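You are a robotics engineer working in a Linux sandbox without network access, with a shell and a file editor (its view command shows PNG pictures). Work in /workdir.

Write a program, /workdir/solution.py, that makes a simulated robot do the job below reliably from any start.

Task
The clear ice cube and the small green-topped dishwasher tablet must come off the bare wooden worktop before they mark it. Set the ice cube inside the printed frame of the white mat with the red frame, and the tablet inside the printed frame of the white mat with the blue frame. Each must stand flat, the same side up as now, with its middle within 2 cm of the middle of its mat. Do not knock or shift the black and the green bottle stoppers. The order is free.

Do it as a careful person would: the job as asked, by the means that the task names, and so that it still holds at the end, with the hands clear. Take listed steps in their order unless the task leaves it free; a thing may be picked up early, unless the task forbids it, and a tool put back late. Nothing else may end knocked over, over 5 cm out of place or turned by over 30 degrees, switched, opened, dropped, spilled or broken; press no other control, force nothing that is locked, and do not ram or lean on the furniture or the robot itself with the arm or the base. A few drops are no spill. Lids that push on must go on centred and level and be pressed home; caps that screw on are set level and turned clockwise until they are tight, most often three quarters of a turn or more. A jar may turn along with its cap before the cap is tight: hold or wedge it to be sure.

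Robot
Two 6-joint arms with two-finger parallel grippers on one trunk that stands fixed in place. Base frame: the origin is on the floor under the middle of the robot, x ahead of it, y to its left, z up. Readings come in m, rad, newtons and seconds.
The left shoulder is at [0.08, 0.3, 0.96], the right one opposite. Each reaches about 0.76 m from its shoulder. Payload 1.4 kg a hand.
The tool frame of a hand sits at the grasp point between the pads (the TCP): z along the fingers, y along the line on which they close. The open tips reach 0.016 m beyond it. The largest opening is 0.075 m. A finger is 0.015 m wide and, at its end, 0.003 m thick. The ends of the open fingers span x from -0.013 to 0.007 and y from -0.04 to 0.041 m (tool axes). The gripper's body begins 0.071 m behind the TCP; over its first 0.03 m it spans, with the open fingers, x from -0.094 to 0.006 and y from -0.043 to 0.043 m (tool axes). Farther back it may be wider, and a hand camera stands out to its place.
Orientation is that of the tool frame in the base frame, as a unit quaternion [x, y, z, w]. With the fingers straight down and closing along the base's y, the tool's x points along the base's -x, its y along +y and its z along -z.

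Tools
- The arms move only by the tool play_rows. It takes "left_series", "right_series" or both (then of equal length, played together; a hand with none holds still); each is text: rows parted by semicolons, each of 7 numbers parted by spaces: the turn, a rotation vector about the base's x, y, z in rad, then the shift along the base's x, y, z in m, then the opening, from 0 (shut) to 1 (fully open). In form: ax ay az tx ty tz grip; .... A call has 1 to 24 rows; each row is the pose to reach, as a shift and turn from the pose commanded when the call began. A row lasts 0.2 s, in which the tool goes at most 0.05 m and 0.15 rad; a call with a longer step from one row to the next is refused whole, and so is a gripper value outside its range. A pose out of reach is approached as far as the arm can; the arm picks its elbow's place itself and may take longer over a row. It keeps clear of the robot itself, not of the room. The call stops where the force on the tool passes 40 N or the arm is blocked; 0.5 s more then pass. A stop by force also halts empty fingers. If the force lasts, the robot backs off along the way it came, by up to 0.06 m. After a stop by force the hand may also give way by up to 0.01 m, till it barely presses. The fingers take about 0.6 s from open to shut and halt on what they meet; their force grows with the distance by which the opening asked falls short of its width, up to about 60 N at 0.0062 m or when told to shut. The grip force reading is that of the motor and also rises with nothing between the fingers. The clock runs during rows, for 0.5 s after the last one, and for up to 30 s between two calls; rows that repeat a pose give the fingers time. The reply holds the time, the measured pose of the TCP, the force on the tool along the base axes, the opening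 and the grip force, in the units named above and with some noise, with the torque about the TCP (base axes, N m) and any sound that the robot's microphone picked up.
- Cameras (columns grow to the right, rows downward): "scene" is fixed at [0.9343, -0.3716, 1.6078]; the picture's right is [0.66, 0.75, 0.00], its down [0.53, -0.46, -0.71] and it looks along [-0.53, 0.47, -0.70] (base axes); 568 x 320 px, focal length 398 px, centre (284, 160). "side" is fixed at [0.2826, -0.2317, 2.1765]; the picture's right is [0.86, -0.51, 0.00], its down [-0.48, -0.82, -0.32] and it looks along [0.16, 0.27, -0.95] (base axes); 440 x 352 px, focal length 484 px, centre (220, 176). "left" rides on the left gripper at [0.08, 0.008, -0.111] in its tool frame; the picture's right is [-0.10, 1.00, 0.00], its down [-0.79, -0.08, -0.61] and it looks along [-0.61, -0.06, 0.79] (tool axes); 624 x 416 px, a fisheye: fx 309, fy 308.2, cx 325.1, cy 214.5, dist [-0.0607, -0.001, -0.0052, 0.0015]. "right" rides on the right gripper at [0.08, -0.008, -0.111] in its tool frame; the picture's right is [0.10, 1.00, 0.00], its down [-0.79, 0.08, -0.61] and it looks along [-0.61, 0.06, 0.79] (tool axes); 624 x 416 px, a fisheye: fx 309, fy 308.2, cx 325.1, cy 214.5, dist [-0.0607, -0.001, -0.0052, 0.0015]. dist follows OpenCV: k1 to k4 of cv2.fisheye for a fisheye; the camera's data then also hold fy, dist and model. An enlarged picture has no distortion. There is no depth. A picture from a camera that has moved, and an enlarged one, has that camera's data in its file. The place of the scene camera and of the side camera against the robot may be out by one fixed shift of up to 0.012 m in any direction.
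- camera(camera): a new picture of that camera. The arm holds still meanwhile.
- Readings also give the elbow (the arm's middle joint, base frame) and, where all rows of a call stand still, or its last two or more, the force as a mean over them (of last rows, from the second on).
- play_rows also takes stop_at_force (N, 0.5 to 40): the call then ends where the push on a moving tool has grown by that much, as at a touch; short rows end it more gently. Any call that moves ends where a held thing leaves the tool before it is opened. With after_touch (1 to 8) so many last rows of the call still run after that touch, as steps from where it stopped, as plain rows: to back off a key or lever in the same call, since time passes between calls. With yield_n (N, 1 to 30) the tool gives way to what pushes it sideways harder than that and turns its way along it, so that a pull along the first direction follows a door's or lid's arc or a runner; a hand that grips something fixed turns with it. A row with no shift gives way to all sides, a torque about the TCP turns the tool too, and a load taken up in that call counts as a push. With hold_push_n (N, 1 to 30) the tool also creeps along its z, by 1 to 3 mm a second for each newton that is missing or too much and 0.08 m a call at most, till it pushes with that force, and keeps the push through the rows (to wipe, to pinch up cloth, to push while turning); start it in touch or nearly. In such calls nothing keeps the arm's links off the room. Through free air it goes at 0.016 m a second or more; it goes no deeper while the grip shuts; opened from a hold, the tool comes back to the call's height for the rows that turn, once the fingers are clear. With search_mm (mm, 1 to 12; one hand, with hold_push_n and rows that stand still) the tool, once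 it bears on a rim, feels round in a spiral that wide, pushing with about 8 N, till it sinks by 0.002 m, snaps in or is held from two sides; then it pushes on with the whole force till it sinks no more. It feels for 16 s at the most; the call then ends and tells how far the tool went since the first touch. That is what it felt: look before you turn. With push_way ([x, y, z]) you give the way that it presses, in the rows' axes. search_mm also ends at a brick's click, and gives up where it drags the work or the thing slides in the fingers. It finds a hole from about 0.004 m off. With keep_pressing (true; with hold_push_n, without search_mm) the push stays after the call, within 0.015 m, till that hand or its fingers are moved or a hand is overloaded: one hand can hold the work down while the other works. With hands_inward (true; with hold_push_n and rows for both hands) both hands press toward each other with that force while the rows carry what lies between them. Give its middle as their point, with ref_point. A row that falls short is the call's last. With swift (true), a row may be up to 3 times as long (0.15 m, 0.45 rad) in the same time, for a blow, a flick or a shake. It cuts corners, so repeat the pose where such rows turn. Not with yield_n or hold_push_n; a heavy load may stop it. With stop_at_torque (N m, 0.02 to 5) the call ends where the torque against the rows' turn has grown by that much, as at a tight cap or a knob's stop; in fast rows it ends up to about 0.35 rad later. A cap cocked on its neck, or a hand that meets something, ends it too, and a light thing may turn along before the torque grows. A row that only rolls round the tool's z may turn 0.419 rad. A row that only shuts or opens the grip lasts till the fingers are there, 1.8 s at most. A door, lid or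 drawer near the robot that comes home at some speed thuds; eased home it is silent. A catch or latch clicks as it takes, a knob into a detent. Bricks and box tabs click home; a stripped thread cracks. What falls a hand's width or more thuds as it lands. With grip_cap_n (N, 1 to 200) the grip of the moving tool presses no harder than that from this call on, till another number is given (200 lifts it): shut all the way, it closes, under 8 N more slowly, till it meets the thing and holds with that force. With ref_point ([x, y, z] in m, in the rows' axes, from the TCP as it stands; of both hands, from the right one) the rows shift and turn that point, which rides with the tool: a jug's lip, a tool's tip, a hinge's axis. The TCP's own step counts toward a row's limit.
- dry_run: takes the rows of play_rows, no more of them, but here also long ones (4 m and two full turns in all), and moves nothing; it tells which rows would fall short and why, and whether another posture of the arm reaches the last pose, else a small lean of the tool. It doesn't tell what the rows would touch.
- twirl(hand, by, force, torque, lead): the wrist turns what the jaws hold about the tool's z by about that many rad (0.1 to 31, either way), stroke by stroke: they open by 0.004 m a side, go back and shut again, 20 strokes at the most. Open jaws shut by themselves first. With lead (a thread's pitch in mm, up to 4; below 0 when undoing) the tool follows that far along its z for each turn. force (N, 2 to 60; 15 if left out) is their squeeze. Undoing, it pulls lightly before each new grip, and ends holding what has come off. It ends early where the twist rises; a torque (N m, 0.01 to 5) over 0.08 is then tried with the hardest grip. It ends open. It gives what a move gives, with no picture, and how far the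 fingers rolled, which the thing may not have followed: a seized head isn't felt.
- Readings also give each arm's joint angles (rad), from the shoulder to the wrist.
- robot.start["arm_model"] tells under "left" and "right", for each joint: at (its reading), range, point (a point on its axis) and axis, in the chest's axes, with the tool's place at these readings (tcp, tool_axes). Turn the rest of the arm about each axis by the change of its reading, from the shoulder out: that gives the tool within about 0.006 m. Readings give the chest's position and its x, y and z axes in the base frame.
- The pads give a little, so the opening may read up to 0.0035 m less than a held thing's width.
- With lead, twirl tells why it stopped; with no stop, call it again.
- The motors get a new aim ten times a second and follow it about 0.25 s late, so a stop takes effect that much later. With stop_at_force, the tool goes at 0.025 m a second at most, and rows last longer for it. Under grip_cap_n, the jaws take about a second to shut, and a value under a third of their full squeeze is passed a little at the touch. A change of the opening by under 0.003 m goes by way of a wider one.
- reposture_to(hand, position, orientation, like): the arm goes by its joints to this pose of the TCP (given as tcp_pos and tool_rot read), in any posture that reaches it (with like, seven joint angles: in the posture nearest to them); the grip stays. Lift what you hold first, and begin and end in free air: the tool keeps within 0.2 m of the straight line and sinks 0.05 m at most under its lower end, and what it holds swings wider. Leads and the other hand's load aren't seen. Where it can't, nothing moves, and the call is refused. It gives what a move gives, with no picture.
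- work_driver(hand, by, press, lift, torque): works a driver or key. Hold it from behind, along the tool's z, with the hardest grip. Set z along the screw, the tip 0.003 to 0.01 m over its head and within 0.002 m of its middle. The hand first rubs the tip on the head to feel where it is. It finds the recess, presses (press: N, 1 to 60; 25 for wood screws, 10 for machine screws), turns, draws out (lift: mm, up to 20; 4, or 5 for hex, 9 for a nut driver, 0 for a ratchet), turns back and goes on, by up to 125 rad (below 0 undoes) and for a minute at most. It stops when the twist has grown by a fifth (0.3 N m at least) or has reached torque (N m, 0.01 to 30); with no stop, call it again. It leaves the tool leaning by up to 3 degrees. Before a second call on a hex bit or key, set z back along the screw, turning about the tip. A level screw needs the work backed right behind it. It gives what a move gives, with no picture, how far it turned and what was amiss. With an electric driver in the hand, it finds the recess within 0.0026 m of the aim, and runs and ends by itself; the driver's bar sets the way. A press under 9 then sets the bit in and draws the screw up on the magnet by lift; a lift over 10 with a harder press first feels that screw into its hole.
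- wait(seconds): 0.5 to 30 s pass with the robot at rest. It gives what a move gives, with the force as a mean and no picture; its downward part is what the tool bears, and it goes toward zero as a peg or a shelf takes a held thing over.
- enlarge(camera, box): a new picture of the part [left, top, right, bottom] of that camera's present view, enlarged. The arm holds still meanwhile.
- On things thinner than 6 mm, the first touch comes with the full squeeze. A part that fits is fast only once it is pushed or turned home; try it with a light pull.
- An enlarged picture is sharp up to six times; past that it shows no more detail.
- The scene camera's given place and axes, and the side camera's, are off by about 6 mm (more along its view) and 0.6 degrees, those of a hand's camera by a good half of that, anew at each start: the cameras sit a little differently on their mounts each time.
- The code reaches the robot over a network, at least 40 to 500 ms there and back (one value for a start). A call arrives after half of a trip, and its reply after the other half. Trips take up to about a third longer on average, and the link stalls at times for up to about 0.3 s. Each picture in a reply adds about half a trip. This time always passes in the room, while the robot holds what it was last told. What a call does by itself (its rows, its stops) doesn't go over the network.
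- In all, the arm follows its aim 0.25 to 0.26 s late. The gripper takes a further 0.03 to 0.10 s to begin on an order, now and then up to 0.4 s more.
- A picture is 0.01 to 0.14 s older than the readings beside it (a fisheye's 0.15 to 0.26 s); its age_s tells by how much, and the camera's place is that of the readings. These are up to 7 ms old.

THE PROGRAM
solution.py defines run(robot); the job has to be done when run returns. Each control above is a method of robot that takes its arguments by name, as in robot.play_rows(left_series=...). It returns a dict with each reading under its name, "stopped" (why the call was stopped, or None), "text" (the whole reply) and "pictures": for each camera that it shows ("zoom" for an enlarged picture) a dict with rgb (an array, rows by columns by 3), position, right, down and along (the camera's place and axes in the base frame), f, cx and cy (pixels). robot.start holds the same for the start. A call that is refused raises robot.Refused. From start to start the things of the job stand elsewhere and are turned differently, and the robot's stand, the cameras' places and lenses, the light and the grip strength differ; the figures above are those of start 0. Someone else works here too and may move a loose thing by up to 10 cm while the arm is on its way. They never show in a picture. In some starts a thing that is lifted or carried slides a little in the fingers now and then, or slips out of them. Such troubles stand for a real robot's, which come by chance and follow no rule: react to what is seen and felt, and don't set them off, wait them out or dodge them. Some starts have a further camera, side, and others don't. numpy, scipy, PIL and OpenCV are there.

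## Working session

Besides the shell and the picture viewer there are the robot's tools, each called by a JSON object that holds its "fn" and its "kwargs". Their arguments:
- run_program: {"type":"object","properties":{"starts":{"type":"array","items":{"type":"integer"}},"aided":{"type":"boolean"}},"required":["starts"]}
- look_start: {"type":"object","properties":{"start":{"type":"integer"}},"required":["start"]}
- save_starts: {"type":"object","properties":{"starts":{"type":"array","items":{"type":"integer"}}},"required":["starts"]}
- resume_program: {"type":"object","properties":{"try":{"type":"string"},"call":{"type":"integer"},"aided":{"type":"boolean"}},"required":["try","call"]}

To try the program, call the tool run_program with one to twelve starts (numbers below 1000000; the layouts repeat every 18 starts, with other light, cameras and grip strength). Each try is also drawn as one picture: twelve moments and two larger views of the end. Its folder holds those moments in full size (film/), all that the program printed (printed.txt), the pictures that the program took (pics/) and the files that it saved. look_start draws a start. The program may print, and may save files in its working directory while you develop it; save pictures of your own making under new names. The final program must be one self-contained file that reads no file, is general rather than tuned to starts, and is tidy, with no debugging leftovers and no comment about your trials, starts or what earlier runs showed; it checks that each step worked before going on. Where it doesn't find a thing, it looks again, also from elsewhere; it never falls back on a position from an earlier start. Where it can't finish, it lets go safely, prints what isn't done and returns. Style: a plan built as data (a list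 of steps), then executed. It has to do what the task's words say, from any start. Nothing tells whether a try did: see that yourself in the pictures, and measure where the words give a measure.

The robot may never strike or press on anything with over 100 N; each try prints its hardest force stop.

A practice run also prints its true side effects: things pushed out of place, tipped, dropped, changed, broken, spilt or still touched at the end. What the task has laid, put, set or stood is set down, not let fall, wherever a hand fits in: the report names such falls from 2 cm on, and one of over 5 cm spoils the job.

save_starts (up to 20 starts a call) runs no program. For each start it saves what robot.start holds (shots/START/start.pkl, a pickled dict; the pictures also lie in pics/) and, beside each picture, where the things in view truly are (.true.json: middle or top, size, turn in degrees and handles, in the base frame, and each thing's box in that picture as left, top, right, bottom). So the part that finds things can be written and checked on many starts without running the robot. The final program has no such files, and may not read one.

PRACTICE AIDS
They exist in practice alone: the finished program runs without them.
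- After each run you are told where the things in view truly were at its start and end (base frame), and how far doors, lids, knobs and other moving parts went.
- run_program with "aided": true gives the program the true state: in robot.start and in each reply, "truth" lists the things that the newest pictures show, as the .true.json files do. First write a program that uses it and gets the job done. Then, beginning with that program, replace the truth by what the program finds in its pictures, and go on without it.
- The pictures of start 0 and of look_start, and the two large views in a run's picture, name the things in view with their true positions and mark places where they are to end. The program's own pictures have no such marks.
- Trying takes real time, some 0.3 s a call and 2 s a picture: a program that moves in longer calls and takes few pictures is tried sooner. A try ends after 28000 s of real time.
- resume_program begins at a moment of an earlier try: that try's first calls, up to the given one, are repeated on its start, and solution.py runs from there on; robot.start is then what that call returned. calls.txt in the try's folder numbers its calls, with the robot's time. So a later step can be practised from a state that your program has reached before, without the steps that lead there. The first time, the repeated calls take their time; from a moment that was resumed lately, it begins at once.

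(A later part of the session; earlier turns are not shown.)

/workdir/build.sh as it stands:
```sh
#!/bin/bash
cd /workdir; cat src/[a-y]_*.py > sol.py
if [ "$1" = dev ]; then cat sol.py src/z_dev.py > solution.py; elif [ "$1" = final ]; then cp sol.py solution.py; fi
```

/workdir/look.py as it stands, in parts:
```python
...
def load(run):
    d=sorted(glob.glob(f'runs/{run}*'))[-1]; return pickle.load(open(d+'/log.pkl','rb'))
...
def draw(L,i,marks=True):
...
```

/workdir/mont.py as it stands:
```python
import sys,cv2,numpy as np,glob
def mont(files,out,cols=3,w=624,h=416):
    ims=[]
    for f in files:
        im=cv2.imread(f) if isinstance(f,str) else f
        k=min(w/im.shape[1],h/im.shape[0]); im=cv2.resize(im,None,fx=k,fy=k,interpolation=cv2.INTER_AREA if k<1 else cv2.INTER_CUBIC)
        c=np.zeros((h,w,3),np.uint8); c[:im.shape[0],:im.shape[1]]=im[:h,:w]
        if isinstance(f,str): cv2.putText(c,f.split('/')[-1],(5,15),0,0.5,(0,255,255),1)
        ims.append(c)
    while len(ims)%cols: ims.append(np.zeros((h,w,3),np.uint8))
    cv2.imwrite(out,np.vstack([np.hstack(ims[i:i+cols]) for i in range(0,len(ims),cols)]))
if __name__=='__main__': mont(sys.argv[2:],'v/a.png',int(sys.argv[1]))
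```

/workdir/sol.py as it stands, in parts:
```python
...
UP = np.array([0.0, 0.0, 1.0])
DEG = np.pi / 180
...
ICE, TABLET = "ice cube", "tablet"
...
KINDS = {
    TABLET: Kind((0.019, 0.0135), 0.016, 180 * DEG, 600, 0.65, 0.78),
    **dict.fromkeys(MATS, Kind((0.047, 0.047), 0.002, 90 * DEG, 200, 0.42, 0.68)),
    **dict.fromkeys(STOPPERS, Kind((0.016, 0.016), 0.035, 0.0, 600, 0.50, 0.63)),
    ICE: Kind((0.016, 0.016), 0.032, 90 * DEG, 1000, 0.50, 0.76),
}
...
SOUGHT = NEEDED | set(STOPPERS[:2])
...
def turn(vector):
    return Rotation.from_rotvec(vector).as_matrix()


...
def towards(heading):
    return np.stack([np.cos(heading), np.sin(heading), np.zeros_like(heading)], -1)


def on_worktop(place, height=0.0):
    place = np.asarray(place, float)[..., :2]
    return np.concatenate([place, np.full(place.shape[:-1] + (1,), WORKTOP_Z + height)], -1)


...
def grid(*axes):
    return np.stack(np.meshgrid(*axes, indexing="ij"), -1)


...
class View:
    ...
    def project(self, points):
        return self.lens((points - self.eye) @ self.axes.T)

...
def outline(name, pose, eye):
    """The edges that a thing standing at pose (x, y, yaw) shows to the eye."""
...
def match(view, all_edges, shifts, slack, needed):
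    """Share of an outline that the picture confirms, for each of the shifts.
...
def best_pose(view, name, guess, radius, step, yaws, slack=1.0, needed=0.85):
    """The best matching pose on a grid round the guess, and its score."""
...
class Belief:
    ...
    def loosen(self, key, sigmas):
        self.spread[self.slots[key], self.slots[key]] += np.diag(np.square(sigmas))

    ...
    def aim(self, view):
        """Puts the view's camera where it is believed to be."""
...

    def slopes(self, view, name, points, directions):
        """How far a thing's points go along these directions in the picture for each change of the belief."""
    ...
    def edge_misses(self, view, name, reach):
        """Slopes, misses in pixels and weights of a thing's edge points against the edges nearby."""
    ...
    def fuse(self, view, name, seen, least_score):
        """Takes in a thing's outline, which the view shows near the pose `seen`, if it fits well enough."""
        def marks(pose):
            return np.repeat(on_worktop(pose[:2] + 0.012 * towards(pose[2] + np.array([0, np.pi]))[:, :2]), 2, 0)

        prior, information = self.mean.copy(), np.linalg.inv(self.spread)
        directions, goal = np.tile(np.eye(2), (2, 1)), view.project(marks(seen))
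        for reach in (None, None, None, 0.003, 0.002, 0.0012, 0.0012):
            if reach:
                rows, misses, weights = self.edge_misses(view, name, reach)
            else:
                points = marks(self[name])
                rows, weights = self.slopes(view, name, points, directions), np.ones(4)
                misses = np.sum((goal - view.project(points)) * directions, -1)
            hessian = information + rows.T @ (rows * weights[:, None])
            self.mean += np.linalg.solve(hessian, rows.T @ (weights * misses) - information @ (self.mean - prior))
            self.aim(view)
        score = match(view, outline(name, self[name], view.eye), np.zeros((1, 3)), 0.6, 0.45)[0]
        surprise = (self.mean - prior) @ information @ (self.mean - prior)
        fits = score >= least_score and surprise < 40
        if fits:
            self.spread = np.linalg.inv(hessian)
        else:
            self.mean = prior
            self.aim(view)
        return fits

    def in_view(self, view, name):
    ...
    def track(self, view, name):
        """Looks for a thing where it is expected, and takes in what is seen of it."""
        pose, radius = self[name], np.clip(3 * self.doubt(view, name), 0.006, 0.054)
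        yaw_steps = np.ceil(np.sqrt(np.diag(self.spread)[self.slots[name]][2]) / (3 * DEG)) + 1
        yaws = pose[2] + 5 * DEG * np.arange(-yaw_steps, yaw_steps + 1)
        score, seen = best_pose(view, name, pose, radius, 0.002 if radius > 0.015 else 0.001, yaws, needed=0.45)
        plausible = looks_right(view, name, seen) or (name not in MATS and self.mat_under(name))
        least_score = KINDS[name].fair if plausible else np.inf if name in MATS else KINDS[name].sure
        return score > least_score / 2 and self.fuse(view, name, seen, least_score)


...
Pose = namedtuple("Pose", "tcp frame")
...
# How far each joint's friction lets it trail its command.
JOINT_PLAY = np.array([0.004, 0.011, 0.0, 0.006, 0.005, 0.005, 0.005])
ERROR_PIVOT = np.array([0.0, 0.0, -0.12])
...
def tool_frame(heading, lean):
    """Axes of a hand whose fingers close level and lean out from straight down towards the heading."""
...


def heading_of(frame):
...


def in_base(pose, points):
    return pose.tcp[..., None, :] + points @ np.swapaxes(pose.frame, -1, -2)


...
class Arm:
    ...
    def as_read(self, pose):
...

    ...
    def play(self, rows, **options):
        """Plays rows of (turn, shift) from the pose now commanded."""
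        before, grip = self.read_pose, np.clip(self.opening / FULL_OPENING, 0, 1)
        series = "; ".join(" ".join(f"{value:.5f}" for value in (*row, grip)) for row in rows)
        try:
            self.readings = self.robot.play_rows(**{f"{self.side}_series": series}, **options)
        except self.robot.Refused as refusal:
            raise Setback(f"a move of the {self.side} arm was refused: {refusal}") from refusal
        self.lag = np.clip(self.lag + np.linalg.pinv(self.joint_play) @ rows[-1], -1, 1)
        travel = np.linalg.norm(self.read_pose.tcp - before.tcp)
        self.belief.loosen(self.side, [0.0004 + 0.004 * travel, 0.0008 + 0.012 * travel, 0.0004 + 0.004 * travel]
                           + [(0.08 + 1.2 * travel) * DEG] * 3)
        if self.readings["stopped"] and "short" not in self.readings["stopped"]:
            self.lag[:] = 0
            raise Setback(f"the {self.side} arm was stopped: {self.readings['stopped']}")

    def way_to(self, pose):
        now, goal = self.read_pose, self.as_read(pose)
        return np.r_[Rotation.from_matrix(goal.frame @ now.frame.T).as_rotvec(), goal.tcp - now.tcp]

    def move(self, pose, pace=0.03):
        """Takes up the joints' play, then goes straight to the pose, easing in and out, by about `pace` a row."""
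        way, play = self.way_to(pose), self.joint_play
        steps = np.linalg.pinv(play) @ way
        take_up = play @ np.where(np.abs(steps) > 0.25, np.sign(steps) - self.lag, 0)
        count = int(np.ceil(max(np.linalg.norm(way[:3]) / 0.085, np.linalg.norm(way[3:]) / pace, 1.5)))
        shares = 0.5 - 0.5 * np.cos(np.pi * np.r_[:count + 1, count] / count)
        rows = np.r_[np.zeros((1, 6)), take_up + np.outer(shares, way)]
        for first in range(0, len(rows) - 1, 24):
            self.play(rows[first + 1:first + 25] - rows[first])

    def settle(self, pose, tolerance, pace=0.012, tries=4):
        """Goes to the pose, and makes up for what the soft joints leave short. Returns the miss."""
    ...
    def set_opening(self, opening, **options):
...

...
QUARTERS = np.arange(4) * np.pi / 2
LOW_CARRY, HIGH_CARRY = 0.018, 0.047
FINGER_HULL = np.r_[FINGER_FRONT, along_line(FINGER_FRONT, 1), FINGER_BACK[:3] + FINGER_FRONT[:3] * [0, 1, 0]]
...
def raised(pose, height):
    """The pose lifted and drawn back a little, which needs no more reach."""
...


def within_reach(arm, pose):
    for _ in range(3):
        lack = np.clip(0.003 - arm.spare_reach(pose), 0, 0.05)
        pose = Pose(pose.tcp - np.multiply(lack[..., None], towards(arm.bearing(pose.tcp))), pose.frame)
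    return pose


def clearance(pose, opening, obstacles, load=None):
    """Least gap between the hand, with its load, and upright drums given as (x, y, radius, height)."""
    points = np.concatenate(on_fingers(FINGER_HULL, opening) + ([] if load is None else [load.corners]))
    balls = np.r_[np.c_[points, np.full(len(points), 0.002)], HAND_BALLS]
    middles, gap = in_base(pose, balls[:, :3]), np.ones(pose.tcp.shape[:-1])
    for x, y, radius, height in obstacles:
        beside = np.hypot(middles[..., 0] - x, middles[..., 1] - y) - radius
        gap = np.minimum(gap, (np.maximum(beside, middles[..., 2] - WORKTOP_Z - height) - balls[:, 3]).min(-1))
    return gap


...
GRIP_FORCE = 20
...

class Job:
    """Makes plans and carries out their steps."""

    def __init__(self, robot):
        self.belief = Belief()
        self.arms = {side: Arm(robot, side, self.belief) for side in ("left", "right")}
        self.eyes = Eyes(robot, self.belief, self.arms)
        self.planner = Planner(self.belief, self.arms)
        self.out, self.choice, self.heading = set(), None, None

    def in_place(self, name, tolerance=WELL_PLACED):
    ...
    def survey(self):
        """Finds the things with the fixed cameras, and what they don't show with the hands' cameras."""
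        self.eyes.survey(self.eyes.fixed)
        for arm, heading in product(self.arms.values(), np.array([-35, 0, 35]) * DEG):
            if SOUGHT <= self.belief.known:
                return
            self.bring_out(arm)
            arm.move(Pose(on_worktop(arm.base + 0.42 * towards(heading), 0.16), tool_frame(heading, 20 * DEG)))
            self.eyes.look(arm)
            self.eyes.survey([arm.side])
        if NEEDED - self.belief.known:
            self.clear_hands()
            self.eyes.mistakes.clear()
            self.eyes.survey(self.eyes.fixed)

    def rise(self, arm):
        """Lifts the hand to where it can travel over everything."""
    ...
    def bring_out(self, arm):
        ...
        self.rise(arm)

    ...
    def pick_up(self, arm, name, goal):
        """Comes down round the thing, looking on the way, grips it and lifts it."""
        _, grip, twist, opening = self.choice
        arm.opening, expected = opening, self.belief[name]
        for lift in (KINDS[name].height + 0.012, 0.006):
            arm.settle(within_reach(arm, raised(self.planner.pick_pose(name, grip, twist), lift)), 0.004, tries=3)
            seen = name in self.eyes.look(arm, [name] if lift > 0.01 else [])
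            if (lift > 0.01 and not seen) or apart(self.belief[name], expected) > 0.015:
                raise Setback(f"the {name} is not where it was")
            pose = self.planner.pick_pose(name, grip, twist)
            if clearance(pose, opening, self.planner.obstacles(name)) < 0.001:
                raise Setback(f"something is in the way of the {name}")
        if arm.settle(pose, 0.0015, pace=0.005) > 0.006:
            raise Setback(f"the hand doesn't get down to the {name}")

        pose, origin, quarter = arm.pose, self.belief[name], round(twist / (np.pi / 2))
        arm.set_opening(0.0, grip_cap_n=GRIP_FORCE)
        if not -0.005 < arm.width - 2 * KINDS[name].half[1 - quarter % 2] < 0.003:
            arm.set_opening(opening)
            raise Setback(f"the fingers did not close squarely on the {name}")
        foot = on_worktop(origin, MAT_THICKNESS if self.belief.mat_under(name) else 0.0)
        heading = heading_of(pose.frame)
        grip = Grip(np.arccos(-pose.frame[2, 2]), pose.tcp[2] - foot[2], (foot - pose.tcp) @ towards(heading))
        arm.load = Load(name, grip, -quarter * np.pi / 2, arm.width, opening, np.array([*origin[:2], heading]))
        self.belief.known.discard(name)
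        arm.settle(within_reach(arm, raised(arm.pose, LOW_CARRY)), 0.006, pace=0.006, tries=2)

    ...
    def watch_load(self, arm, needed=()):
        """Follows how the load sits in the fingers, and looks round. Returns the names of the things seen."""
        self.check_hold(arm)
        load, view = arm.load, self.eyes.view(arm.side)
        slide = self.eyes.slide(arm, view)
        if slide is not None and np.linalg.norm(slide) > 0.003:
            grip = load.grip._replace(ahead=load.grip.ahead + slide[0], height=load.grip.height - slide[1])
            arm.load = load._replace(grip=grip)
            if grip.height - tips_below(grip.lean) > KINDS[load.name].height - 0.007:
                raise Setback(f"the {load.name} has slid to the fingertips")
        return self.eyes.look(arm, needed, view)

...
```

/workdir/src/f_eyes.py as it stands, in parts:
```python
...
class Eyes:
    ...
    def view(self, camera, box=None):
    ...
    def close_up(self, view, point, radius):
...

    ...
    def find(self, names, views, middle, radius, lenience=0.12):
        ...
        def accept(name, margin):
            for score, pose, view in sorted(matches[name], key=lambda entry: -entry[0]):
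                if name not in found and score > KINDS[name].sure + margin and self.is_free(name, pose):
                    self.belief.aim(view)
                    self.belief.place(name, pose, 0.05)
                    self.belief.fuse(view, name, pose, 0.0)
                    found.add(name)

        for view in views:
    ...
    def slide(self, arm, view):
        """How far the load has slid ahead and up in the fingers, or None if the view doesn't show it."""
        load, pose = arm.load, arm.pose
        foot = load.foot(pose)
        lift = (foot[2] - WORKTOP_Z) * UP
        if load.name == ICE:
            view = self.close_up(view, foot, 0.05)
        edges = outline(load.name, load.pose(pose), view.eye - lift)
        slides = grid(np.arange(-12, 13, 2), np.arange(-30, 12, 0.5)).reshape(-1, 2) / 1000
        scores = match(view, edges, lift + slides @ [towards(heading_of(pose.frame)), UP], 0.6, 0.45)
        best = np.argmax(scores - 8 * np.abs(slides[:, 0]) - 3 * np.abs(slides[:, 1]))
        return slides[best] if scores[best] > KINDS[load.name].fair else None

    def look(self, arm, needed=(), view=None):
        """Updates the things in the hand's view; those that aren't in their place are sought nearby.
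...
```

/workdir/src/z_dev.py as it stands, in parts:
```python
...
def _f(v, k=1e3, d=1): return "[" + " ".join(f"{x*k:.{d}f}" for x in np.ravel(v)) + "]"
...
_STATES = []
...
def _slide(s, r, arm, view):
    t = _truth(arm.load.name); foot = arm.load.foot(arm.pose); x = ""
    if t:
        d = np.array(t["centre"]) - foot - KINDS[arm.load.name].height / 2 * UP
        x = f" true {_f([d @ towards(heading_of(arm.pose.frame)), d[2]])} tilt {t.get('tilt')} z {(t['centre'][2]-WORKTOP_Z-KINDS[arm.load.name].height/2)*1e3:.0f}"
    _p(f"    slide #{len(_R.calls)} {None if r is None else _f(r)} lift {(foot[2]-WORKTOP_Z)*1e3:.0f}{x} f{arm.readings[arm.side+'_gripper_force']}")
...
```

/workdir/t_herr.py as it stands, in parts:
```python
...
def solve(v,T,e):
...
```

```bash
cd /workdir && cat > ed.py <<'E'
def sub(f,a,b,n=1):
    f=f if '/' in f or f.startswith(('t_','look')) else __import__('glob').glob(f'/workdir/src/{f}_*.py')[0]
    s=open(f).read(); assert a in s,(f,a); open(f,'w').write(s.replace(a,b,n))
E
python3 - <<'E'
from ed import sub
sub('e','[0.004, 0.011, 0.0, 0.006, 0.005, 0.005, 0.005]','[0.005, 0.015, 0.0, 0.011, 0.01, 0.008, 0.007]')
sub('e','''def in_base(pose, points):''','''def moved(pose, way):
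    """The pose after a turn and a shift, both in the base frame."""
    return Pose(pose.tcp + way[3:], turn(way[:3]) @ pose.frame)


def way_between(start, end):
    return np.r_[Rotation.from_matrix(end.frame @ start.frame.T).as_rotvec(), end.tcp - start.tcp]


def in_base(pose, points):''')
sub('e','''        series = "; ".join''','''        command = moved(moved(before, self.joint_play @ self.lag), rows[-1])
        series = "; ".join''')
sub('e','''np.clip(self.lag + np.linalg.pinv(self.joint_play) @ rows[-1], -1, 1)''','''np.clip(np.linalg.pinv(self.joint_play) @ way_between(self.read_pose, command), -1, 1)''')
sub('e','''        now, goal = self.read_pose, self.as_read(pose)
        return np.r_[Rotation.from_matrix(goal.frame @ now.frame.T).as_rotvec(), goal.tcp - now.tcp]
''','''        return way_between(self.read_pose, self.as_read(pose))
''')
sub('e','''        take_up = play @ np.where(np.abs(steps) > 0.25, np.sign(steps) - self.lag, 0)
''','''        ways = np.sign(steps) * (np.abs(steps) > 0.2)
        take_up = play @ (ways * np.maximum(0.65 - ways * self.lag, 0))
''')
sub('e','''take_up + np.outer(shares, way)]''','''[take_up / 2], take_up + np.outer(shares, way)]''')
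# belief
sub('d','''        for reach in (None, None, None, 0.003, 0.002, 0.0012, 0.0012):
            if reach:
                rows, misses, weights = self.edge_misses(view, name, reach)
            else:
                points = marks(self[name])
                rows, weights = self.slopes(view, name, points, directions), np.ones(4)
                misses = np.sum((goal - view.project(points)) * directions, -1)
            hessian = information + rows.T @ (rows * weights[:, None])
            self.mean += np.linalg.solve(hessian, rows.T @ (weights * misses) - information @ (self.mean - prior))
            self.aim(view)
        score = match(view, outline(name, self[name], view.eye), np.zeros((1, 3)), 0.6, 0.45)[0]
        surprise = (self.mean - prior) @ information @ (self.mean - prior)
        fits = score >= least_score and surprise < 40
        if fits:
            self.spread = np.linalg.inv(hessian)
        else:
            self.mean = prior
            self.aim(view)
        return fits
''','''        for _ in range(3):
            points = marks(self[name])
            adjust(self.slopes(view, name, points, directions), np.sum((goal - view.project(points)) * directions, -1), np.ones(4))
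        for reach in (0.003, 0.002, 0.0012):
            adjust(*self.edge_misses(view, name, reach))
        score = match(view, outline(name, self[name], view.eye), np.zeros((1, 3)), 0.6, 0.45)[0]
        surprise = (self.mean - prior) @ information @ (self.mean - prior)
        fits = score >= least_score and surprise < 40
        if fits:
            rows, misses, weights = self.edge_misses(view, name, 0.0012)
            self.spread = np.linalg.inv(adjust(rows, misses, weights * np.clip((score - 0.25) / 0.65, 0.3, 1) ** 5))
        else:
            self.mean = prior
            self.aim(view)
        return fits
''')
sub('d','''        prior, information = self.mean.copy()''','''        def adjust(rows, misses, weights):
            hessian = information + rows.T @ (rows * weights[:, None])
            self.mean += np.linalg.solve(hessian, rows.T @ (weights * misses) - information @ (self.mean - prior))
            self.aim(view)
            return hessian

        prior, information = self.mean.copy()''')
sub('d','''        plausible = looks_right''','''        if score < KINDS[name].sure + 0.1:
            better, elsewhere = best_pose(view, name, pose, radius + 0.016, 0.002, yaws, needed=0.45)
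            if better > max(score + 0.1, KINDS[name].sure):
                score, seen = better, elsewhere
                self.loosen(name, [0.01, 0.01, 5 * DEG])
        plausible = looks_right''')
sub('d','''        pose, radius = self[name], np.clip(3''','''        self.loosen(name, [0.0007, 0.0007, 0.3 * DEG])
        pose, radius = self[name], np.clip(3''')
sub('f','''                    self.belief.fuse(view, name, pose, 0.0)
''','''                    self.belief.fuse(view, name, pose, 0.0)
                    self.belief.loosen(name, (1.1 - score) * np.array([0.008, 0.008, 5 * DEG]))
''')
sub('f','''"""How far the load has slid ahead and up in the fingers, or None if the view doesn't show it."""''','''"""How far the load has slid down in the fingers; zero if the view doesn't show it."""''')
sub('f','''        slides = grid(np.arange(-12, 13, 2), np.arange(-30, 12, 0.5)).reshape(-1, 2) / 1000
        scores = match(view, edges, lift + slides @ [towards(heading_of(pose.frame)), UP], 0.6, 0.45)
        best = np.argmax(scores - 8 * np.abs(slides[:, 0]) - 3 * np.abs(slides[:, 1]))
        return slides[best] if scores[best] > KINDS[load.name].fair else None
''','''        slides = np.arange(-0.012, 0.03, 0.0005)
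        shifts = lift + grid(np.arange(-2, 3) * 0.0007, -slides) @ [pose.frame[:, 1], UP]
        scores = match(view, edges, shifts.reshape(-1, 3), 0.6, 0.45).reshape(-1, len(slides)).max(0)
        best = np.argmax(scores - 4 * np.abs(slides))
        return slides[best] if scores[best] > KINDS[load.name].fair - 0.1 else 0.0
''')
sub('h','''        if slide is not None and np.linalg.norm(slide) > 0.003:
            grip = load.grip._replace(ahead=load.grip.ahead + slide[0], height=load.grip.height - slide[1])
''','''        if abs(slide) > 0.002:
            grip = load.grip._replace(height=load.grip.height + slide)
''')
sub('h','''        pose, origin, quarter = arm.pose, self.belief[name], round(twist / (np.pi / 2))
        arm.set_opening(0.0, grip_cap_n=GRIP_FORCE)
''','''        arm.set_opening(0.0, grip_cap_n=GRIP_FORCE)
        pose, origin, quarter = arm.pose, self.belief[name], round(twist / (np.pi / 2))
''')
sub('h','arm.settle(pose, 0.0015, pace=0.005) > 0.006','arm.settle(pose, 0.0022, pace=0.005) > 0.006')
sub('h','''        for arm, heading in product(self.arms.values(), np.array([-35, 0, 35]) * DEG):
            if SOUGHT <= self.belief.known:
                return
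            self.bring_out(arm)
            arm.move(Pose(on_worktop(arm.base + 0.42 * towards(heading), 0.16), tool_frame(heading, 20 * DEG)))
''','''        for arm, (reach, outward) in product(self.arms.values(), LOOK_OUTS):
            if SOUGHT <= self.belief.known:
                return
            self.bring_out(arm)
            heading = outward * np.sign(arm.base[1])
            arm.move(Pose(on_worktop(arm.base + reach * towards(heading), 0.15), tool_frame(heading, 15 * DEG)))
''')
sub('h','''

class Job:''','''# Reaches and outward headings from which a hand looks over the worktop, clear of what stands at its ends.
LOOK_OUTS = [(0.42, -30 * DEG), (0.27, 10 * DEG)]


class Job:''')
sub('g','LOW_CARRY, HIGH_CARRY = 0.018, 0.047','LOW_CARRY, HIGH_CARRY = 0.016, 0.047')
sub('z',"""true {_f([d @ towards(heading_of(arm.pose.frame)), d[2]])}""","""true {_f(-d[2])} ah {_f(d @ towards(heading_of(arm.pose.frame)))}""")
open('/workdir/src/z_dev.py','a').write('''
def _insp(self, arm, name, goal):
    if name == ICE:
        for h in (0.03, 0.02):
            arm.move(raised(arm.pose, h), 0.012)
            v = self.eyes.view(arm.side); _STATES.append((len(_R.calls) - 1, _copy.deepcopy(self.belief), arm.side, arm.readings, arm.load, arm.mount_error, arm.mount_score, "onmat"))
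            self.eyes.close_up(v, on_worktop(self.belief[ICE], 0.016), 0.06)
    self.rise(arm)
    v = self.eyes.view(arm.side)
    if name == ICE:
        _STATES.append((len(_R.calls) - 1, _copy.deepcopy(self.belief), arm.side, arm.readings, arm.load, arm.mount_error, arm.mount_score, "onmat"))
        self.eyes.close_up(v, on_worktop(self.belief[ICE], 0.016), 0.06)
    else:
        self.eyes.look(arm, [name], v)
def _rev(self, name):
    for c in self.eyes.fixed:
        v = self.eyes.view(c); a = self.arms["left"]
        _STATES.append((len(_R.calls) - 1, _copy.deepcopy(self.belief), "left", a.readings, None, a.mount_error, a.mount_score, "rev" + name[:3]))
        self.eyes.close_up(v, on_worktop(self.belief[name], 0.016), 0.08)
Job.inspect, Job.review = _insp, _rev
''')
E
./build.sh dev; python3 -c "import solution"; rm -f dev.txt
```

```text
(no output)
```

{"fn": "run_program", "kwargs": {"starts": [0,2,4,5,6,8,9,10], "aided": true}}

```text
start 0: the program ran to its end; ended at 131 s after 97 calls; force stops 0; side effects: none; picture: runs/012_start0/film.png
truly, at the start (base frame, m): ice cube middle [0.557, -0.002, 0.926], turned -4.0 degrees; beer mat middle [0.543, 0.287, 0.911], turned 108.0 degrees; dishwasher tablet middle [0.582, 0.11, 0.918], turned -177.0 degrees; beer mat middle [0.594, -0.117, 0.911], turned -91.0 degrees; bottle stopper middle [0.65, 0.099, 0.927], turned -69.0 degrees; bottle stopper middle [0.612, 0.014, 0.927], turned 109.0 degrees; top left service counter drawer middle [0.722, 0.089, 0.779], slid to -0.0 (shut 0.0, open 0.475)
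truly, at the end (base frame, m): ice cube middle [0.549, 0.289, 0.928], turned 0.0 degrees; beer mat middle [0.543, 0.287, 0.911], turned 108.0 degrees; dishwasher tablet middle [0.59, -0.118, 0.92], turned 142.0 degrees; beer mat middle [0.594, -0.117, 0.911], turned -91.0 degrees; bottle stopper middle [0.65, 0.099, 0.927], turned -69.0 degrees; bottle stopper middle [0.612, 0.014, 0.927], turned 109.0 degrees
truly, parts that move: top left service counter drawer slides from 0 (shut) to 475 (open) mm: -0 at the start, -0 to -0 on the way, -0 at the end; second left service counter drawer slides from 0 (shut) to 475 (open) mm: 0 at the start, 0 to 0 on the way, 0 at the end; spray bottle trigger turns from 0 (shut) to 20 (open) degrees: -0 at the start, -0 to -0 on the way, -0 at the end
Planning anew: the ice cube is not where it was.
Planning anew: the hand's camera doesn't show the place for the tablet.

start 2: the program ran to its end; ended at 109 s after 98 calls; force stops 0; side effects: none; picture: runs/012_start2/film.png
truly, at the start (base frame, m): ice cube middle [0.524, 0.23, 0.926], turned -179.0 degrees; beer mat middle [0.562, 0.34, 0.911], turned -1.0 degrees; dishwasher tablet middle [0.603, 0.029, 0.918], turned -83.0 degrees; beer mat middle [0.658, -0.166, 0.911], turned -41.0 degrees; bottle stopper middle [0.725, 0.308, 0.927], turned 42.0 degrees; bottle stopper middle [0.636, 0.088, 0.927], turned 107.0 degrees; top left service counter drawer middle [0.722, 0.139, 0.779], slid to -0.0 (shut 0.0, open 0.475); second left service counter drawer middle [0.722, 0.139, 0.635], slid to 0.0 (shut 0.0, open 0.475)
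truly, at the end (base frame, m): ice cube middle [0.562, 0.34, 0.928], turned -176.0 degrees; beer mat middle [0.562, 0.34, 0.911], turned -1.0 degrees; dishwasher tablet middle [0.653, -0.17, 0.92], turned -78.0 degrees; beer mat middle [0.658, -0.166, 0.911], turned -41.0 degrees; bottle stopper middle [0.725, 0.308, 0.927], turned 42.0 degrees; bottle stopper middle [0.636, 0.088, 0.927], turned 107.0 degrees
truly, parts that move: top left service counter drawer slides from 0 (shut) to 475 (open) mm: -0 at the start, -0 to -0 on the way, -0 at the end; second left service counter drawer slides from 0 (shut) to 475 (open) mm: 0 at the start, 0 to 0 on the way, 0 at the end; spray bottle trigger turns from 0 (shut) to 20 (open) degrees: -0 at the start, -0 to -0 on the way, -0 at the end
Planning anew: the hand's camera doesn't show the place for the tablet.

start 4: the program ran to its end; ended at 99 s after 85 calls; force stops 0; side effects: none; picture: runs/012_start4/film.png
truly, at the start (base frame, m): ice cube middle [0.605, 0.153, 0.926], turned 45.0 degrees; beer mat middle [0.534, 0.31, 0.911], turned 79.0 degrees; dishwasher tablet middle [0.535, 0.034, 0.918], turned 121.0 degrees; beer mat middle [0.653, -0.085, 0.911], turned 74.0 degrees; bottle stopper middle [0.789, 0.22, 0.927], turned 88.0 degrees; bottle stopper middle [0.68, 0.07, 0.927], turned 152.0 degrees; top left service counter drawer middle [0.722, 0.139, 0.779], slid to -0.0 (shut 0.0, open 0.475); second left service counter drawer middle [0.722, 0.139, 0.635], slid to 0.0 (shut 0.0, open 0.475)
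truly, at the end (base frame, m): ice cube middle [0.531, 0.311, 0.928], turned 92.0 degrees; beer mat middle [0.534, 0.31, 0.911], turned 79.0 degrees; dishwasher tablet middle [0.651, -0.087, 0.92], turned 110.0 degrees; beer mat middle [0.653, -0.085, 0.911], turned 74.0 degrees; bottle stopper middle [0.789, 0.22, 0.927], turned 88.0 degrees; bottle stopper middle [0.68, 0.07, 0.927], turned 152.0 degrees
truly, parts that move: top left service counter drawer slides from 0 (shut) to 475 (open) mm: -0 at the start, -0 to -0 on the way, -0 at the end; second left service counter drawer slides from 0 (shut) to 475 (open) mm: 0 at the start, 0 to 0 on the way, 0 at the end; spray bottle trigger turns from 0 (shut) to 20 (open) degrees: -0 at the start, -0 to -0 on the way, -0 at the end

start 5: the program ran to its end; ended at 165 s after 117 calls; force stops 0; side effects: beer mat was pushed out of place; picture: runs/012_start5/film.png
truly, at the start (base frame, m): ice cube middle [0.46, 0.039, 0.926], turned 96.0 degrees; beer mat middle [0.542, 0.26, 0.911], turned 100.0 degrees; dishwasher tablet middle [0.568, -0.054, 0.918], turned -157.0 degrees; beer mat middle [0.681, -0.156, 0.911], turned -28.0 degrees; bottle stopper middle [0.728, 0.235, 0.927], turned 103.0 degrees; bottle stopper middle [0.625, 0.072, 0.927], turned 78.0 degrees; top left service counter drawer middle [0.622, 0.139, 0.779], slid to -0.0 (shut 0.0, open 0.475); second left service counter drawer middle [0.622, 0.139, 0.635], slid to 0.0 (shut 0.0, open 0.475)
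truly, at the end (base frame, m): ice cube middle [0.544, 0.26, 0.928], turned 86.0 degrees; beer mat middle [0.542, 0.26, 0.911], turned 100.0 degrees; dishwasher tablet middle [0.731, -0.178, 0.92], turned -169.0 degrees; beer mat middle [0.735, -0.174, 0.911], turned -9.0 degrees; bottle stopper middle [0.728, 0.235, 0.927], turned 103.0 degrees; bottle stopper middle [0.625, 0.072, 0.927], turned 78.0 degrees; top left service counter drawer middle [0.622, 0.139, 0.779], slid to -0.0 (shut 0.0, open 0.475)
truly, parts that move: top left service counter drawer slides from 0 (shut) to 475 (open) mm: -0 at the start, -0 to -0 on the way, -0 at the end; second left service counter drawer slides from 0 (shut) to 475 (open) mm: 0 at the start, 0 to 0 on the way, 0 at the end; spray bottle trigger turns from 0 (shut) to 20 (open) degrees: -0 at the start, -0 to -0 on the way, -0 at the end; counter light switch turns from -25 (shut) to 25 (open) degrees: 25 at the start, 25 to 25 on the way, 25 at the end; tap spout turns from 0 (shut) to 60 (open) degrees: 0 at the start, 0 to 0 on the way, 0 at the end; tap lever turns from 0 (shut) to 40 (open) degrees: -0 at the start, -0 to -0 on the way, -0 at the end
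Planning anew: the ice cube is not where it was.
Planning anew: the tablet can't be set down as it is held.

start 6: the program ran to its end; ended at 121 s after 87 calls; force stops 0; side effects: none; picture: runs/012_start6/film.png
truly, at the start (base frame, m): ice cube middle [0.667, 0.059, 0.926], turned 126.0 degrees; beer mat middle [0.636, 0.191, 0.911], turned -89.0 degrees; dishwasher tablet middle [0.6, -0.049, 0.918], turned 121.0 degrees; beer mat middle [0.693, -0.254, 0.911], turned -100.0 degrees; bottle stopper middle [0.787, 0.127, 0.927], turned -94.0 degrees; bottle stopper middle [0.81, -0.272, 0.927], turned 38.0 degrees
truly, at the end (base frame, m): ice cube middle [0.638, 0.191, 0.928], turned 169.0 degrees; beer mat middle [0.636, 0.191, 0.911], turned -89.0 degrees; dishwasher tablet middle [0.691, -0.256, 0.92], turned 95.0 degrees; beer mat middle [0.695, -0.254, 0.911], turned -100.0 degrees; bottle stopper middle [0.787, 0.127, 0.927], turned -94.0 degrees; bottle stopper middle [0.81, -0.272, 0.927], turned 38.0 degrees
truly, parts that move: top left service counter drawer slides from 0 (shut) to 475 (open) mm: -0 at the start, -0 to -0 on the way, -0 at the end; spray bottle trigger turns from 0 (shut) to 20 (open) degrees: -0 at the start, -0 to -0 on the way, -0 at the end; second left service counter drawer slides from 0 (shut) to 475 (open) mm: 0 at the start, 0 to 0 on the way, 0 at the end

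start 8: the program ran to its end; ended at 149 s after 95 calls; force stops 0; side effects: none; picture: runs/012_start8/film.png
truly, at the start (base frame, m): ice cube middle [0.547, -0.378, 0.926], turned 79.0 degrees; beer mat middle [0.57, -0.219, 0.911], turned 164.0 degrees; dishwasher tablet middle [0.457, -0.282, 0.918], turned -98.0 degrees; beer mat middle [0.47, -0.468, 0.911], turned -19.0 degrees; bottle stopper middle [0.674, -0.429, 0.927], turned -179.0 degrees; bottle stopper middle [0.425, -0.606, 0.927], turned 125.0 degrees
truly, at the end (base frame, m): ice cube middle [0.576, -0.216, 0.928], turned 87.0 degrees; beer mat middle [0.57, -0.219, 0.911], turned 164.0 degrees; dishwasher tablet middle [0.469, -0.469, 0.92], turned -112.0 degrees; beer mat middle [0.47, -0.468, 0.911], turned -19.0 degrees; bottle stopper middle [0.674, -0.429, 0.927], turned -179.0 degrees; bottle stopper middle [0.425, -0.606, 0.927], turned 125.0 degrees; top left service counter drawer middle [0.609, -0.412, 0.779], slid to -0.0 (shut 0.0, open 0.475)
truly, parts that move: top left service counter drawer slides from 0 (shut) to 475 (open) mm: -0 at the start, -0 to -0 on the way, -0 at the end; spray bottle trigger turns from 0 (shut) to 20 (open) degrees: -0 at the start, -0 to -0 on the way, -0 at the end; second left service counter drawer slides from 0 (shut) to 475 (open) mm: 0 at the start, 0 to 0 on the way, 0 at the end; third left service counter drawer slides from 0 (shut) to 475 (open) mm: 0 at the start, 0 to 0 on the way, 0 at the end
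Planning anew: the tablet slipped out of the fingers.

start 9: the program ran to its end; ended at 139 s after 80 calls; force stops 0; side effects: none; picture: runs/012_start9/film.png
truly, at the start (base frame, m): ice cube middle [0.614, 0.056, 0.926], turned 101.0 degrees; beer mat middle [0.654, 0.163, 0.911], turned -108.0 degrees; dishwasher tablet middle [0.575, -0.16, 0.918], turned -93.0 degrees; beer mat middle [0.608, -0.235, 0.911], turned -4.0 degrees; bottle stopper middle [0.668, -0.051, 0.927], turned 1.0 degrees; bottle stopper middle [0.731, -0.227, 0.927], turned -118.0 degrees
truly, at the end (base frame, m): ice cube middle [0.651, 0.163, 0.928], turned 78.0 degrees; beer mat middle [0.654, 0.163, 0.911], turned -108.0 degrees; dishwasher tablet middle [0.606, -0.236, 0.92], turned -84.0 degrees; beer mat middle [0.608, -0.235, 0.911], turned -4.0 degrees; bottle stopper middle [0.668, -0.051, 0.927], turned 1.0 degrees; bottle stopper middle [0.731, -0.227, 0.927], turned -118.0 degrees
truly, parts that move: top left service counter drawer slides from 0 (shut) to 475 (open) mm: -0 at the start, -0 to -0 on the way, -0 at the end; second left service counter drawer slides from 0 (shut) to 475 (open) mm: 0 at the start, 0 to 0 on the way, 0 at the end; spray bottle trigger turns from 0 (shut) to 20 (open) degrees: -0 at the start, -0 to -0 on the way, -0 at the end

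start 10: the program ran to its end; ended at 216 s after 152 calls; force stops 0; side effects: none; picture: runs/012_start10/film.png
truly, at the start (base frame, m): ice cube middle [0.583, 0.031, 0.926], turned -57.0 degrees; beer mat middle [0.494, 0.104, 0.911], turned -46.0 degrees; dishwasher tablet middle [0.477, -0.158, 0.918], turned 74.0 degrees; beer mat middle [0.596, -0.063, 0.911], turned -36.0 degrees; bottle stopper middle [0.602, 0.104, 0.927], turned 4.0 degrees; bottle stopper middle [0.666, -0.265, 0.927], turned -132.0 degrees; paper bag middle [0.67, 0.48, 1.025]; top left service counter drawer middle [0.672, -0.111, 0.779], slid to -0.0 (shut 0.0, open 0.475); bottle cooler door middle [0.435, 0.484, 0.498], turned to 0.0 degrees (shut 0.0, open 112.0)
truly, at the end (base frame, m): ice cube middle [0.496, 0.108, 0.928], turned -48.0 degrees; beer mat middle [0.494, 0.104, 0.911], turned -46.0 degrees; dishwasher tablet middle [0.592, -0.069, 0.92], turned 115.0 degrees; beer mat middle [0.595, -0.066, 0.911], turned -33.0 degrees; bottle stopper middle [0.602, 0.104, 0.927], turned 4.0 degrees; bottle stopper middle [0.666, -0.265, 0.927], turned -132.0 degrees; paper bag middle [0.67, 0.48, 1.025]; bottle cooler door middle [0.435, 0.484, 0.498], turned to 0.0 degrees (shut 0.0, open 112.0)
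truly, parts that move: top left service counter drawer slides from 0 (shut) to 475 (open) mm: -0 at the start, -0 to -0 on the way, -0 at the end; bottle cooler door turns from 0 (shut) to 112 (open) degrees: 0 at the start, 0 to 0 on the way, 0 at the end; spray bottle trigger turns from 0 (shut) to 20 (open) degrees: -0 at the start, -0 to -0 on the way, -0 at the end; second left service counter drawer slides from 0 (shut) to 475 (open) mm: 0 at the start, 0 to 0 on the way, 0 at the end; third left service counter drawer slides from 0 (shut) to 475 (open) mm: 0 at the start, 0 to 0 on the way, 0 at the end
Planning anew: the ice cube is not where it was.
Planning anew: the right arm was stopped: stopped in row 6 (right hand): the held thing left the tool; the commanded pose is now the measured one.
Planning anew: the hand doesn't get down to the ice cube.
```

```bash
cd /workdir && awk '/^approach.*tablet/{f=1} f' runs/012_start5/dev.txt | grep -v mount | cut -c1-170 | head -75
```

```text
approach ['right', 'tablet', '']
park ['left']
      t72 move->[310 300 110] miss [2.3 -1.2 -2.5][-0.1 0.0 -0.3] F[3 -1 1] w58.3 
      t74 move->[296 -301 14] miss [1.4 -0.1 0.7][0.0 -0.3 0.0] F[-0 -0 -1] w75.0 
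      t76 move->[261 -301 90] miss [-0.6 -0.9 -0.7][0.0 0.0 0.1] F[-0 -0 -2] w75.0 
      t80 move->[534 -71 104] miss [-2.5 0.8 -2.3][-0.6 -0.1 0.2] F[-5 -3 -2] w75.0 
    look e=[-0.1 -1.9 0.9][-0.5 -0.4 1.2] #62: tablt 0.97 [5.1 -0.2]0; red-t 0.75 [1.7 6.4]-0; bluet 0.99 [4.6 2.0]0; stop1 0.97 [4.2 3.6]; stop2 0.79 [3.7 4.5]
      t84 move->[532 -69 104] miss [-0.2 0.4 1.6][0.2 -0.1 0.1] F[8 4 3] w75.0 
pick_up ['right', 'tablet', ''] cost 0.18 lean 48 h 19 ah 5 tw 0 op 53
      t86 move->[555 -59 47] miss [-1.0 0.1 -2.8][-0.2 0.3 -0.1] F[-1 -0 2] w53.0 
    look e=[-0.1 0.1 0.3][-0.5 -0.4 1.2] #65: tablt 0.95 [4.2 1.6]-0; stop1 0.95 [4.9 3.6]
      t89 move->[565 -55 25] miss [-0.7 0.1 1.1][-0.0 0.3 0.2] F[-1 1 2] w53.0 
    look e=[0.4 -0.1 0.3][-0.5 -0.4 1.2] #67: tablt 0.94 [4.5 1.9]-0
      t91 move->[568 -54 19] miss [-1.5 0.1 1.7][-0.1 -0.1 -0.0] F[-6 -2 -1] w53.0 
      t93 move->[568 -54 19] miss [0.2 -0.5 1.9][0.2 -0.3 -0.0] F[2 1 0] w53.0 
      grip w26.5 f16.4 z17.2 F[2 0 0]
      t98 move->[560 -57 33] miss [0.2 -0.1 4.0][0.2 -0.2 -0.1] F[4 3 -0] w26.5 
carry ['right', 'tablet', '']
    slide #72 [-0.5] lift 12 true [-0.0] ah [-5.0] tilt 0 z 12 f15.5
    look e=[0.7 -1.6 0.6][-0.4 -0.3 1.2] #72: stop1 0.94 [5.1 4.2]
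      t101 move->[598 -92 35] miss [-0.3 -0.0 0.8][0.3 -0.4 -0.3] F[-0 1 0] w26.5 
    slide #74 [-12.0] lift 17 true [6.2] ah [-5.1] tilt 7 z 11 f16.8
    look e=[0.6 -1.9 -0.1][-0.5 -0.4 1.2] #74: stop1 0.91 [5.5 4.2]
      t104 move->[598 -92 23] miss [-0.9 -0.6 -3.4][-0.2 0.2 0.0] F[0 1 2] w26.5 
      t106 move->[636 -125 23] miss [0.9 -2.4 -2.2][-0.3 0.1 -0.6] F[-7 -2 -2] w26.5 
    slide #77 [-1.0] lift 20 true [18.2] ah [-3.4] tilt 5 z 2 f16.2
    look e=[0.2 -2.4 -0.2][-0.6 -0.4 1.3] #77: stop1 0.78 [5.5 4.6]
      t108 move->[674 -157 23] miss [-1.1 -0.6 -2.8][0.0 0.5 -0.1] F[2 2 2] w26.5 
    slide #79 [19.0] lift 21 true [18.8] ah [-4.0] tilt 5 z 2 f16.9
    look e=[0.2 -2.4 -0.2][-0.6 -0.4 1.3] #79: blue- MISSED; bluet* 0.56 [5.8 -2.9]-0
SETBACK the tablet can't be set down as it is held
put_aside ['right']
      t111 move->[675 -157 22] miss [-0.5 -0.1 -3.6][-0.2 0.4 0.0] F[-7 -2 -0] w26.5 
      t113 move->[675 -157 22] miss [-1.8 -0.1 -3.2][-0.4 0.4 -0.2] F[-4 -0 2] w26.5 
      grip w53.2 f0.1 z24.9 F[-2 0 2]
      t117 move->[666 -159 65] miss [0.7 1.4 13.9][0.4 -1.7 0.1] F[-1 0 -3] w53.2 
      t118 move->[649 -164 90] miss [2.4 0.3 3.1][0.2 -0.9 0.1] F[0 0 -2] w53.2 
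    look e=[0.2 -1.9 0.5][-0.5 -0.3 1.5] #85: tablt 0.82 [3.7 -0.9]0; bluet 0.82 [2.7 -1.8]-0; stop1 0.98 [4.8 4.4]; stop2 0.70 [4.8 4.9]
approach ['right', 'tablet', '']
      t121 move->[641 -164 108] miss [0.3 -0.1 -6.8][0.1 0.3 -0.3] F[6 1 2] w75.1 
    look e=[0.0 -2.7 0.4][-0.3 -0.3 1.6] #87: tablt 0.82 [3.9 0.0]0; bluet 0.80 [3.0 -0.7]-0; stop1 0.98 [4.6 3.8]; stop2 0.70 [5.4 4.6]
      t124 move->[641 -164 108] miss [-0.0 0.8 0.5][-0.1 0.2 0.2] F[2 -0 1] w75.1 
pick_up ['right', 'tablet', ''] cost 1.42 lean 54 h 21 ah 6 tw 0 op 53
      t126 move->[666 -158 51] miss [2.0 0.1 4.8][0.3 -0.6 -0.2] F[-4 -1 -0] w53.1 
      t128 move->[666 -158 51] miss [0.0 0.4 2.8][0.2 -0.1 0.1] F[-6 -3 -1] w53.1 
    look e=[0.2 -2.8 0.7][-0.3 -0.2 1.7] #91: tablt 0.86 [4.7 0.3]0; stop1 0.63 [4.5 3.8]
      t130 move->[676 -156 29] miss [-1.3 1.1 -3.4][-0.1 0.6 -0.1] F[-6 -2 -0] w53.1 
    look e=[0.5 -1.5 0.8][-0.3 -0.1 1.7] #93: tablt 0.87 [4.7 -0.3]0
      t133 move->[678 -156 23] miss [-2.6 -1.1 -4.1][-0.2 0.9 -0.2] F[-4 -1 0] w53.1 
      t135 move->[678 -156 23] miss [1.1 0.8 7.1][0.1 -0.6 -0.1] F[-14 -3 -2] w53.1 
      t136 move->[678 -156 23] miss [-1.0 -0.3 0.8][0.1 -0.0 -0.1] F[0 1 -0] w53.1 
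      grip w26.1 f16.2 z23.8 F[2 0 -0]
      t142 move->[672 -157 40] miss [-1.6 -1.5 3.4][0.3 -0.2 -0.0] F[8 2 -0] w26.1 
carry ['right', 'tablet', '']
    slide #99 [0.0] lift 15 true [0.6] ah [-4.5] tilt 4 z 14 f15.7
    look e=[0.5 -1.5 0.8][-0.3 -0.1 1.7] #99: 
      t144 move->[716 -179 40] miss [0.6 -0.4 -5.6][-0.2 0.3 -0.3] F[-9 -2 -3] w26.1 
    slide #101 [-5.5] lift 24 true [0.6] ah [-3.9] tilt 7 z 23 f16.0
    look e=[0.3 0.2 0.4][-0.2 -0.3 1.7] #101: bluet 0.89 [2.8 -0.6]-1
set_down ['right', 'tablet', '']
      t147 move->[720 -178 26] miss [-0.4 1.0 -0.3][-0.1 0.2 0.2] F[-15 -2 -0] w26.1 
      t149 move->[723 -177 16] miss [-2.8 -0.8 -10.3][-0.4 1.5 0.0] F[-1 -1 4] w26.1 
      t151 move->[723 -177 16] miss [-5.8 -1.5 -10.2][-0.4 2.0 -0.1] F[-1 -0 4] w26.1 
      grip w53.4 f0.1 z16.6 F[-8 -1 2]
      t155 move->[718 -178 57] miss [1.9 -0.1 20.5][0.5 -2.1 -0.1] F[7 1 -0] w53.4 
      t156 move->[693 -182 90] miss [3.7 1.9 4.6][0.2 -1.1 0.1] F[-7 -1 -3] w53.4 
    look e=[2.3 -0.0 -1.6][-0.1 0.1 1.6] #108: tablt 0.94 [4.5 2.6]-0; bluet 0.88 [-4.2 -1.4]-2; stop2!REJ 0.18 [5.7 4.9]; stopp MISSED
park ['right']
      t161 move->[310 -300 110] miss [-3.5 2.9 -8.6][0.1 1.1 0.6] F[0 -0 1] w53.4 
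END t=161.2 calls=117 cpu=11
```

```bash
cd /workdir && grep -h "slide" runs/012_start*/dev.txt | awk '{print $3,$5,$7,$11}' | tr -d '[]' | awk '{d=$1-$3; if (d>2.5||d<-2.5) c++; n++} END {print c,n}'; grep "slide" runs/012_start*/dev.txt | tr -d '[]' | awk '{d=$4-$8; if (d>3||d<-3||$8>4) print}' | cut -c6-110; python3 - <<'E'
from look import *
ims=[]
for run,cs in (('012_start5',(72,74,77,79,99,101)),('011_start7',(69,71,91,110,112,114))):
    L=load(run); ims+=[cv2.resize(draw(L,abs(c)-1,False)[110:290,200:450],None,fx=2,fy=2,interpolation=cv2.INTER_CUBIC) for c in cs]
mont(ims,'v/a.png',4,450,324)
E
```

```text
18 77
012_start0/dev.txt:    slide #31 6.0 lift 15 true 13.8 ah 3.3 tilt 0 z 1 f16.3
012_start0/dev.txt:    slide #35 6.5 lift 20 true 6.9 ah 2.0 tilt 0 z 13 f16.9
012_start0/dev.txt:    slide #44 -6.0 lift 23 true -1.0 ah 3.3 tilt 1 z 24 f16.9
012_start0/dev.txt:    slide #75 -7.5 lift 20 true 0.4 ah 1.0 tilt 0 z 20 f17.5
012_start0/dev.txt:    slide #78 0.5 lift 19 true 7.3 ah 2.2 tilt 0 z 12 f17.8
012_start0/dev.txt:    slide #80 8.5 lift 17 true 9.0 ah 2.1 tilt 1 z 8 f17.4
012_start2/dev.txt:    slide #76 -9.0 lift 19 true -3.1 ah -8.4 tilt 1 z 22 f16.4
012_start2/dev.txt:    slide #79 1.0 lift 17 true 6.9 ah -8.8 tilt 0 z 10 f16.8
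012_start2/dev.txt:    slide #81 0.0 lift 16 true 6.1 ah -8.2 tilt 1 z 10 f16.8
012_start2/dev.txt:    slide #83 0.0 lift 15 true 6.1 ah -7.8 tilt 0 z 9 f16.4
012_start4/dev.txt:    slide #33 3.5 lift 19 true -1.4 ah -1.7 tilt 0 z 20 f16.2
012_start5/dev.txt:    slide #36 18.0 lift 19 true 18.5 ah -1.0 tilt 0 z 0 f16.0
012_start5/dev.txt:    slide #74 -12.0 lift 17 true 6.2 ah -5.1 tilt 7 z 11 f16.8
012_start5/dev.txt:    slide #77 -1.0 lift 20 true 18.2 ah -3.4 tilt 5 z 2 f16.2
012_start5/dev.txt:    slide #79 19.0 lift 21 true 18.8 ah -4.0 tilt 5 z 2 f16.9
012_start5/dev.txt:    slide #101 -5.5 lift 24 true 0.6 ah -3.9 tilt 7 z 23 f16.0
012_start8/dev.txt:    slide #28 -6.0 lift 17 true -1.1 ah 4.6 tilt 0 z 18 f16.3
012_start8/dev.txt:    slide #31 0.0 lift 18 true 6.0 ah 4.3 tilt 1 z 12 f16.3
012_start8/dev.txt:    slide #34 0.5 lift 20 true 5.5 ah 5.2 tilt 1 z 14 f15.9
012_start9/dev.txt:    slide #34 7.5 lift 19 true 16.8 ah -8.6 tilt 0 z 2 f16.7
012_start9/dev.txt:    slide #37 10.0 lift 15 true 9.0 ah -7.3 tilt 0 z 6 f16.3
```

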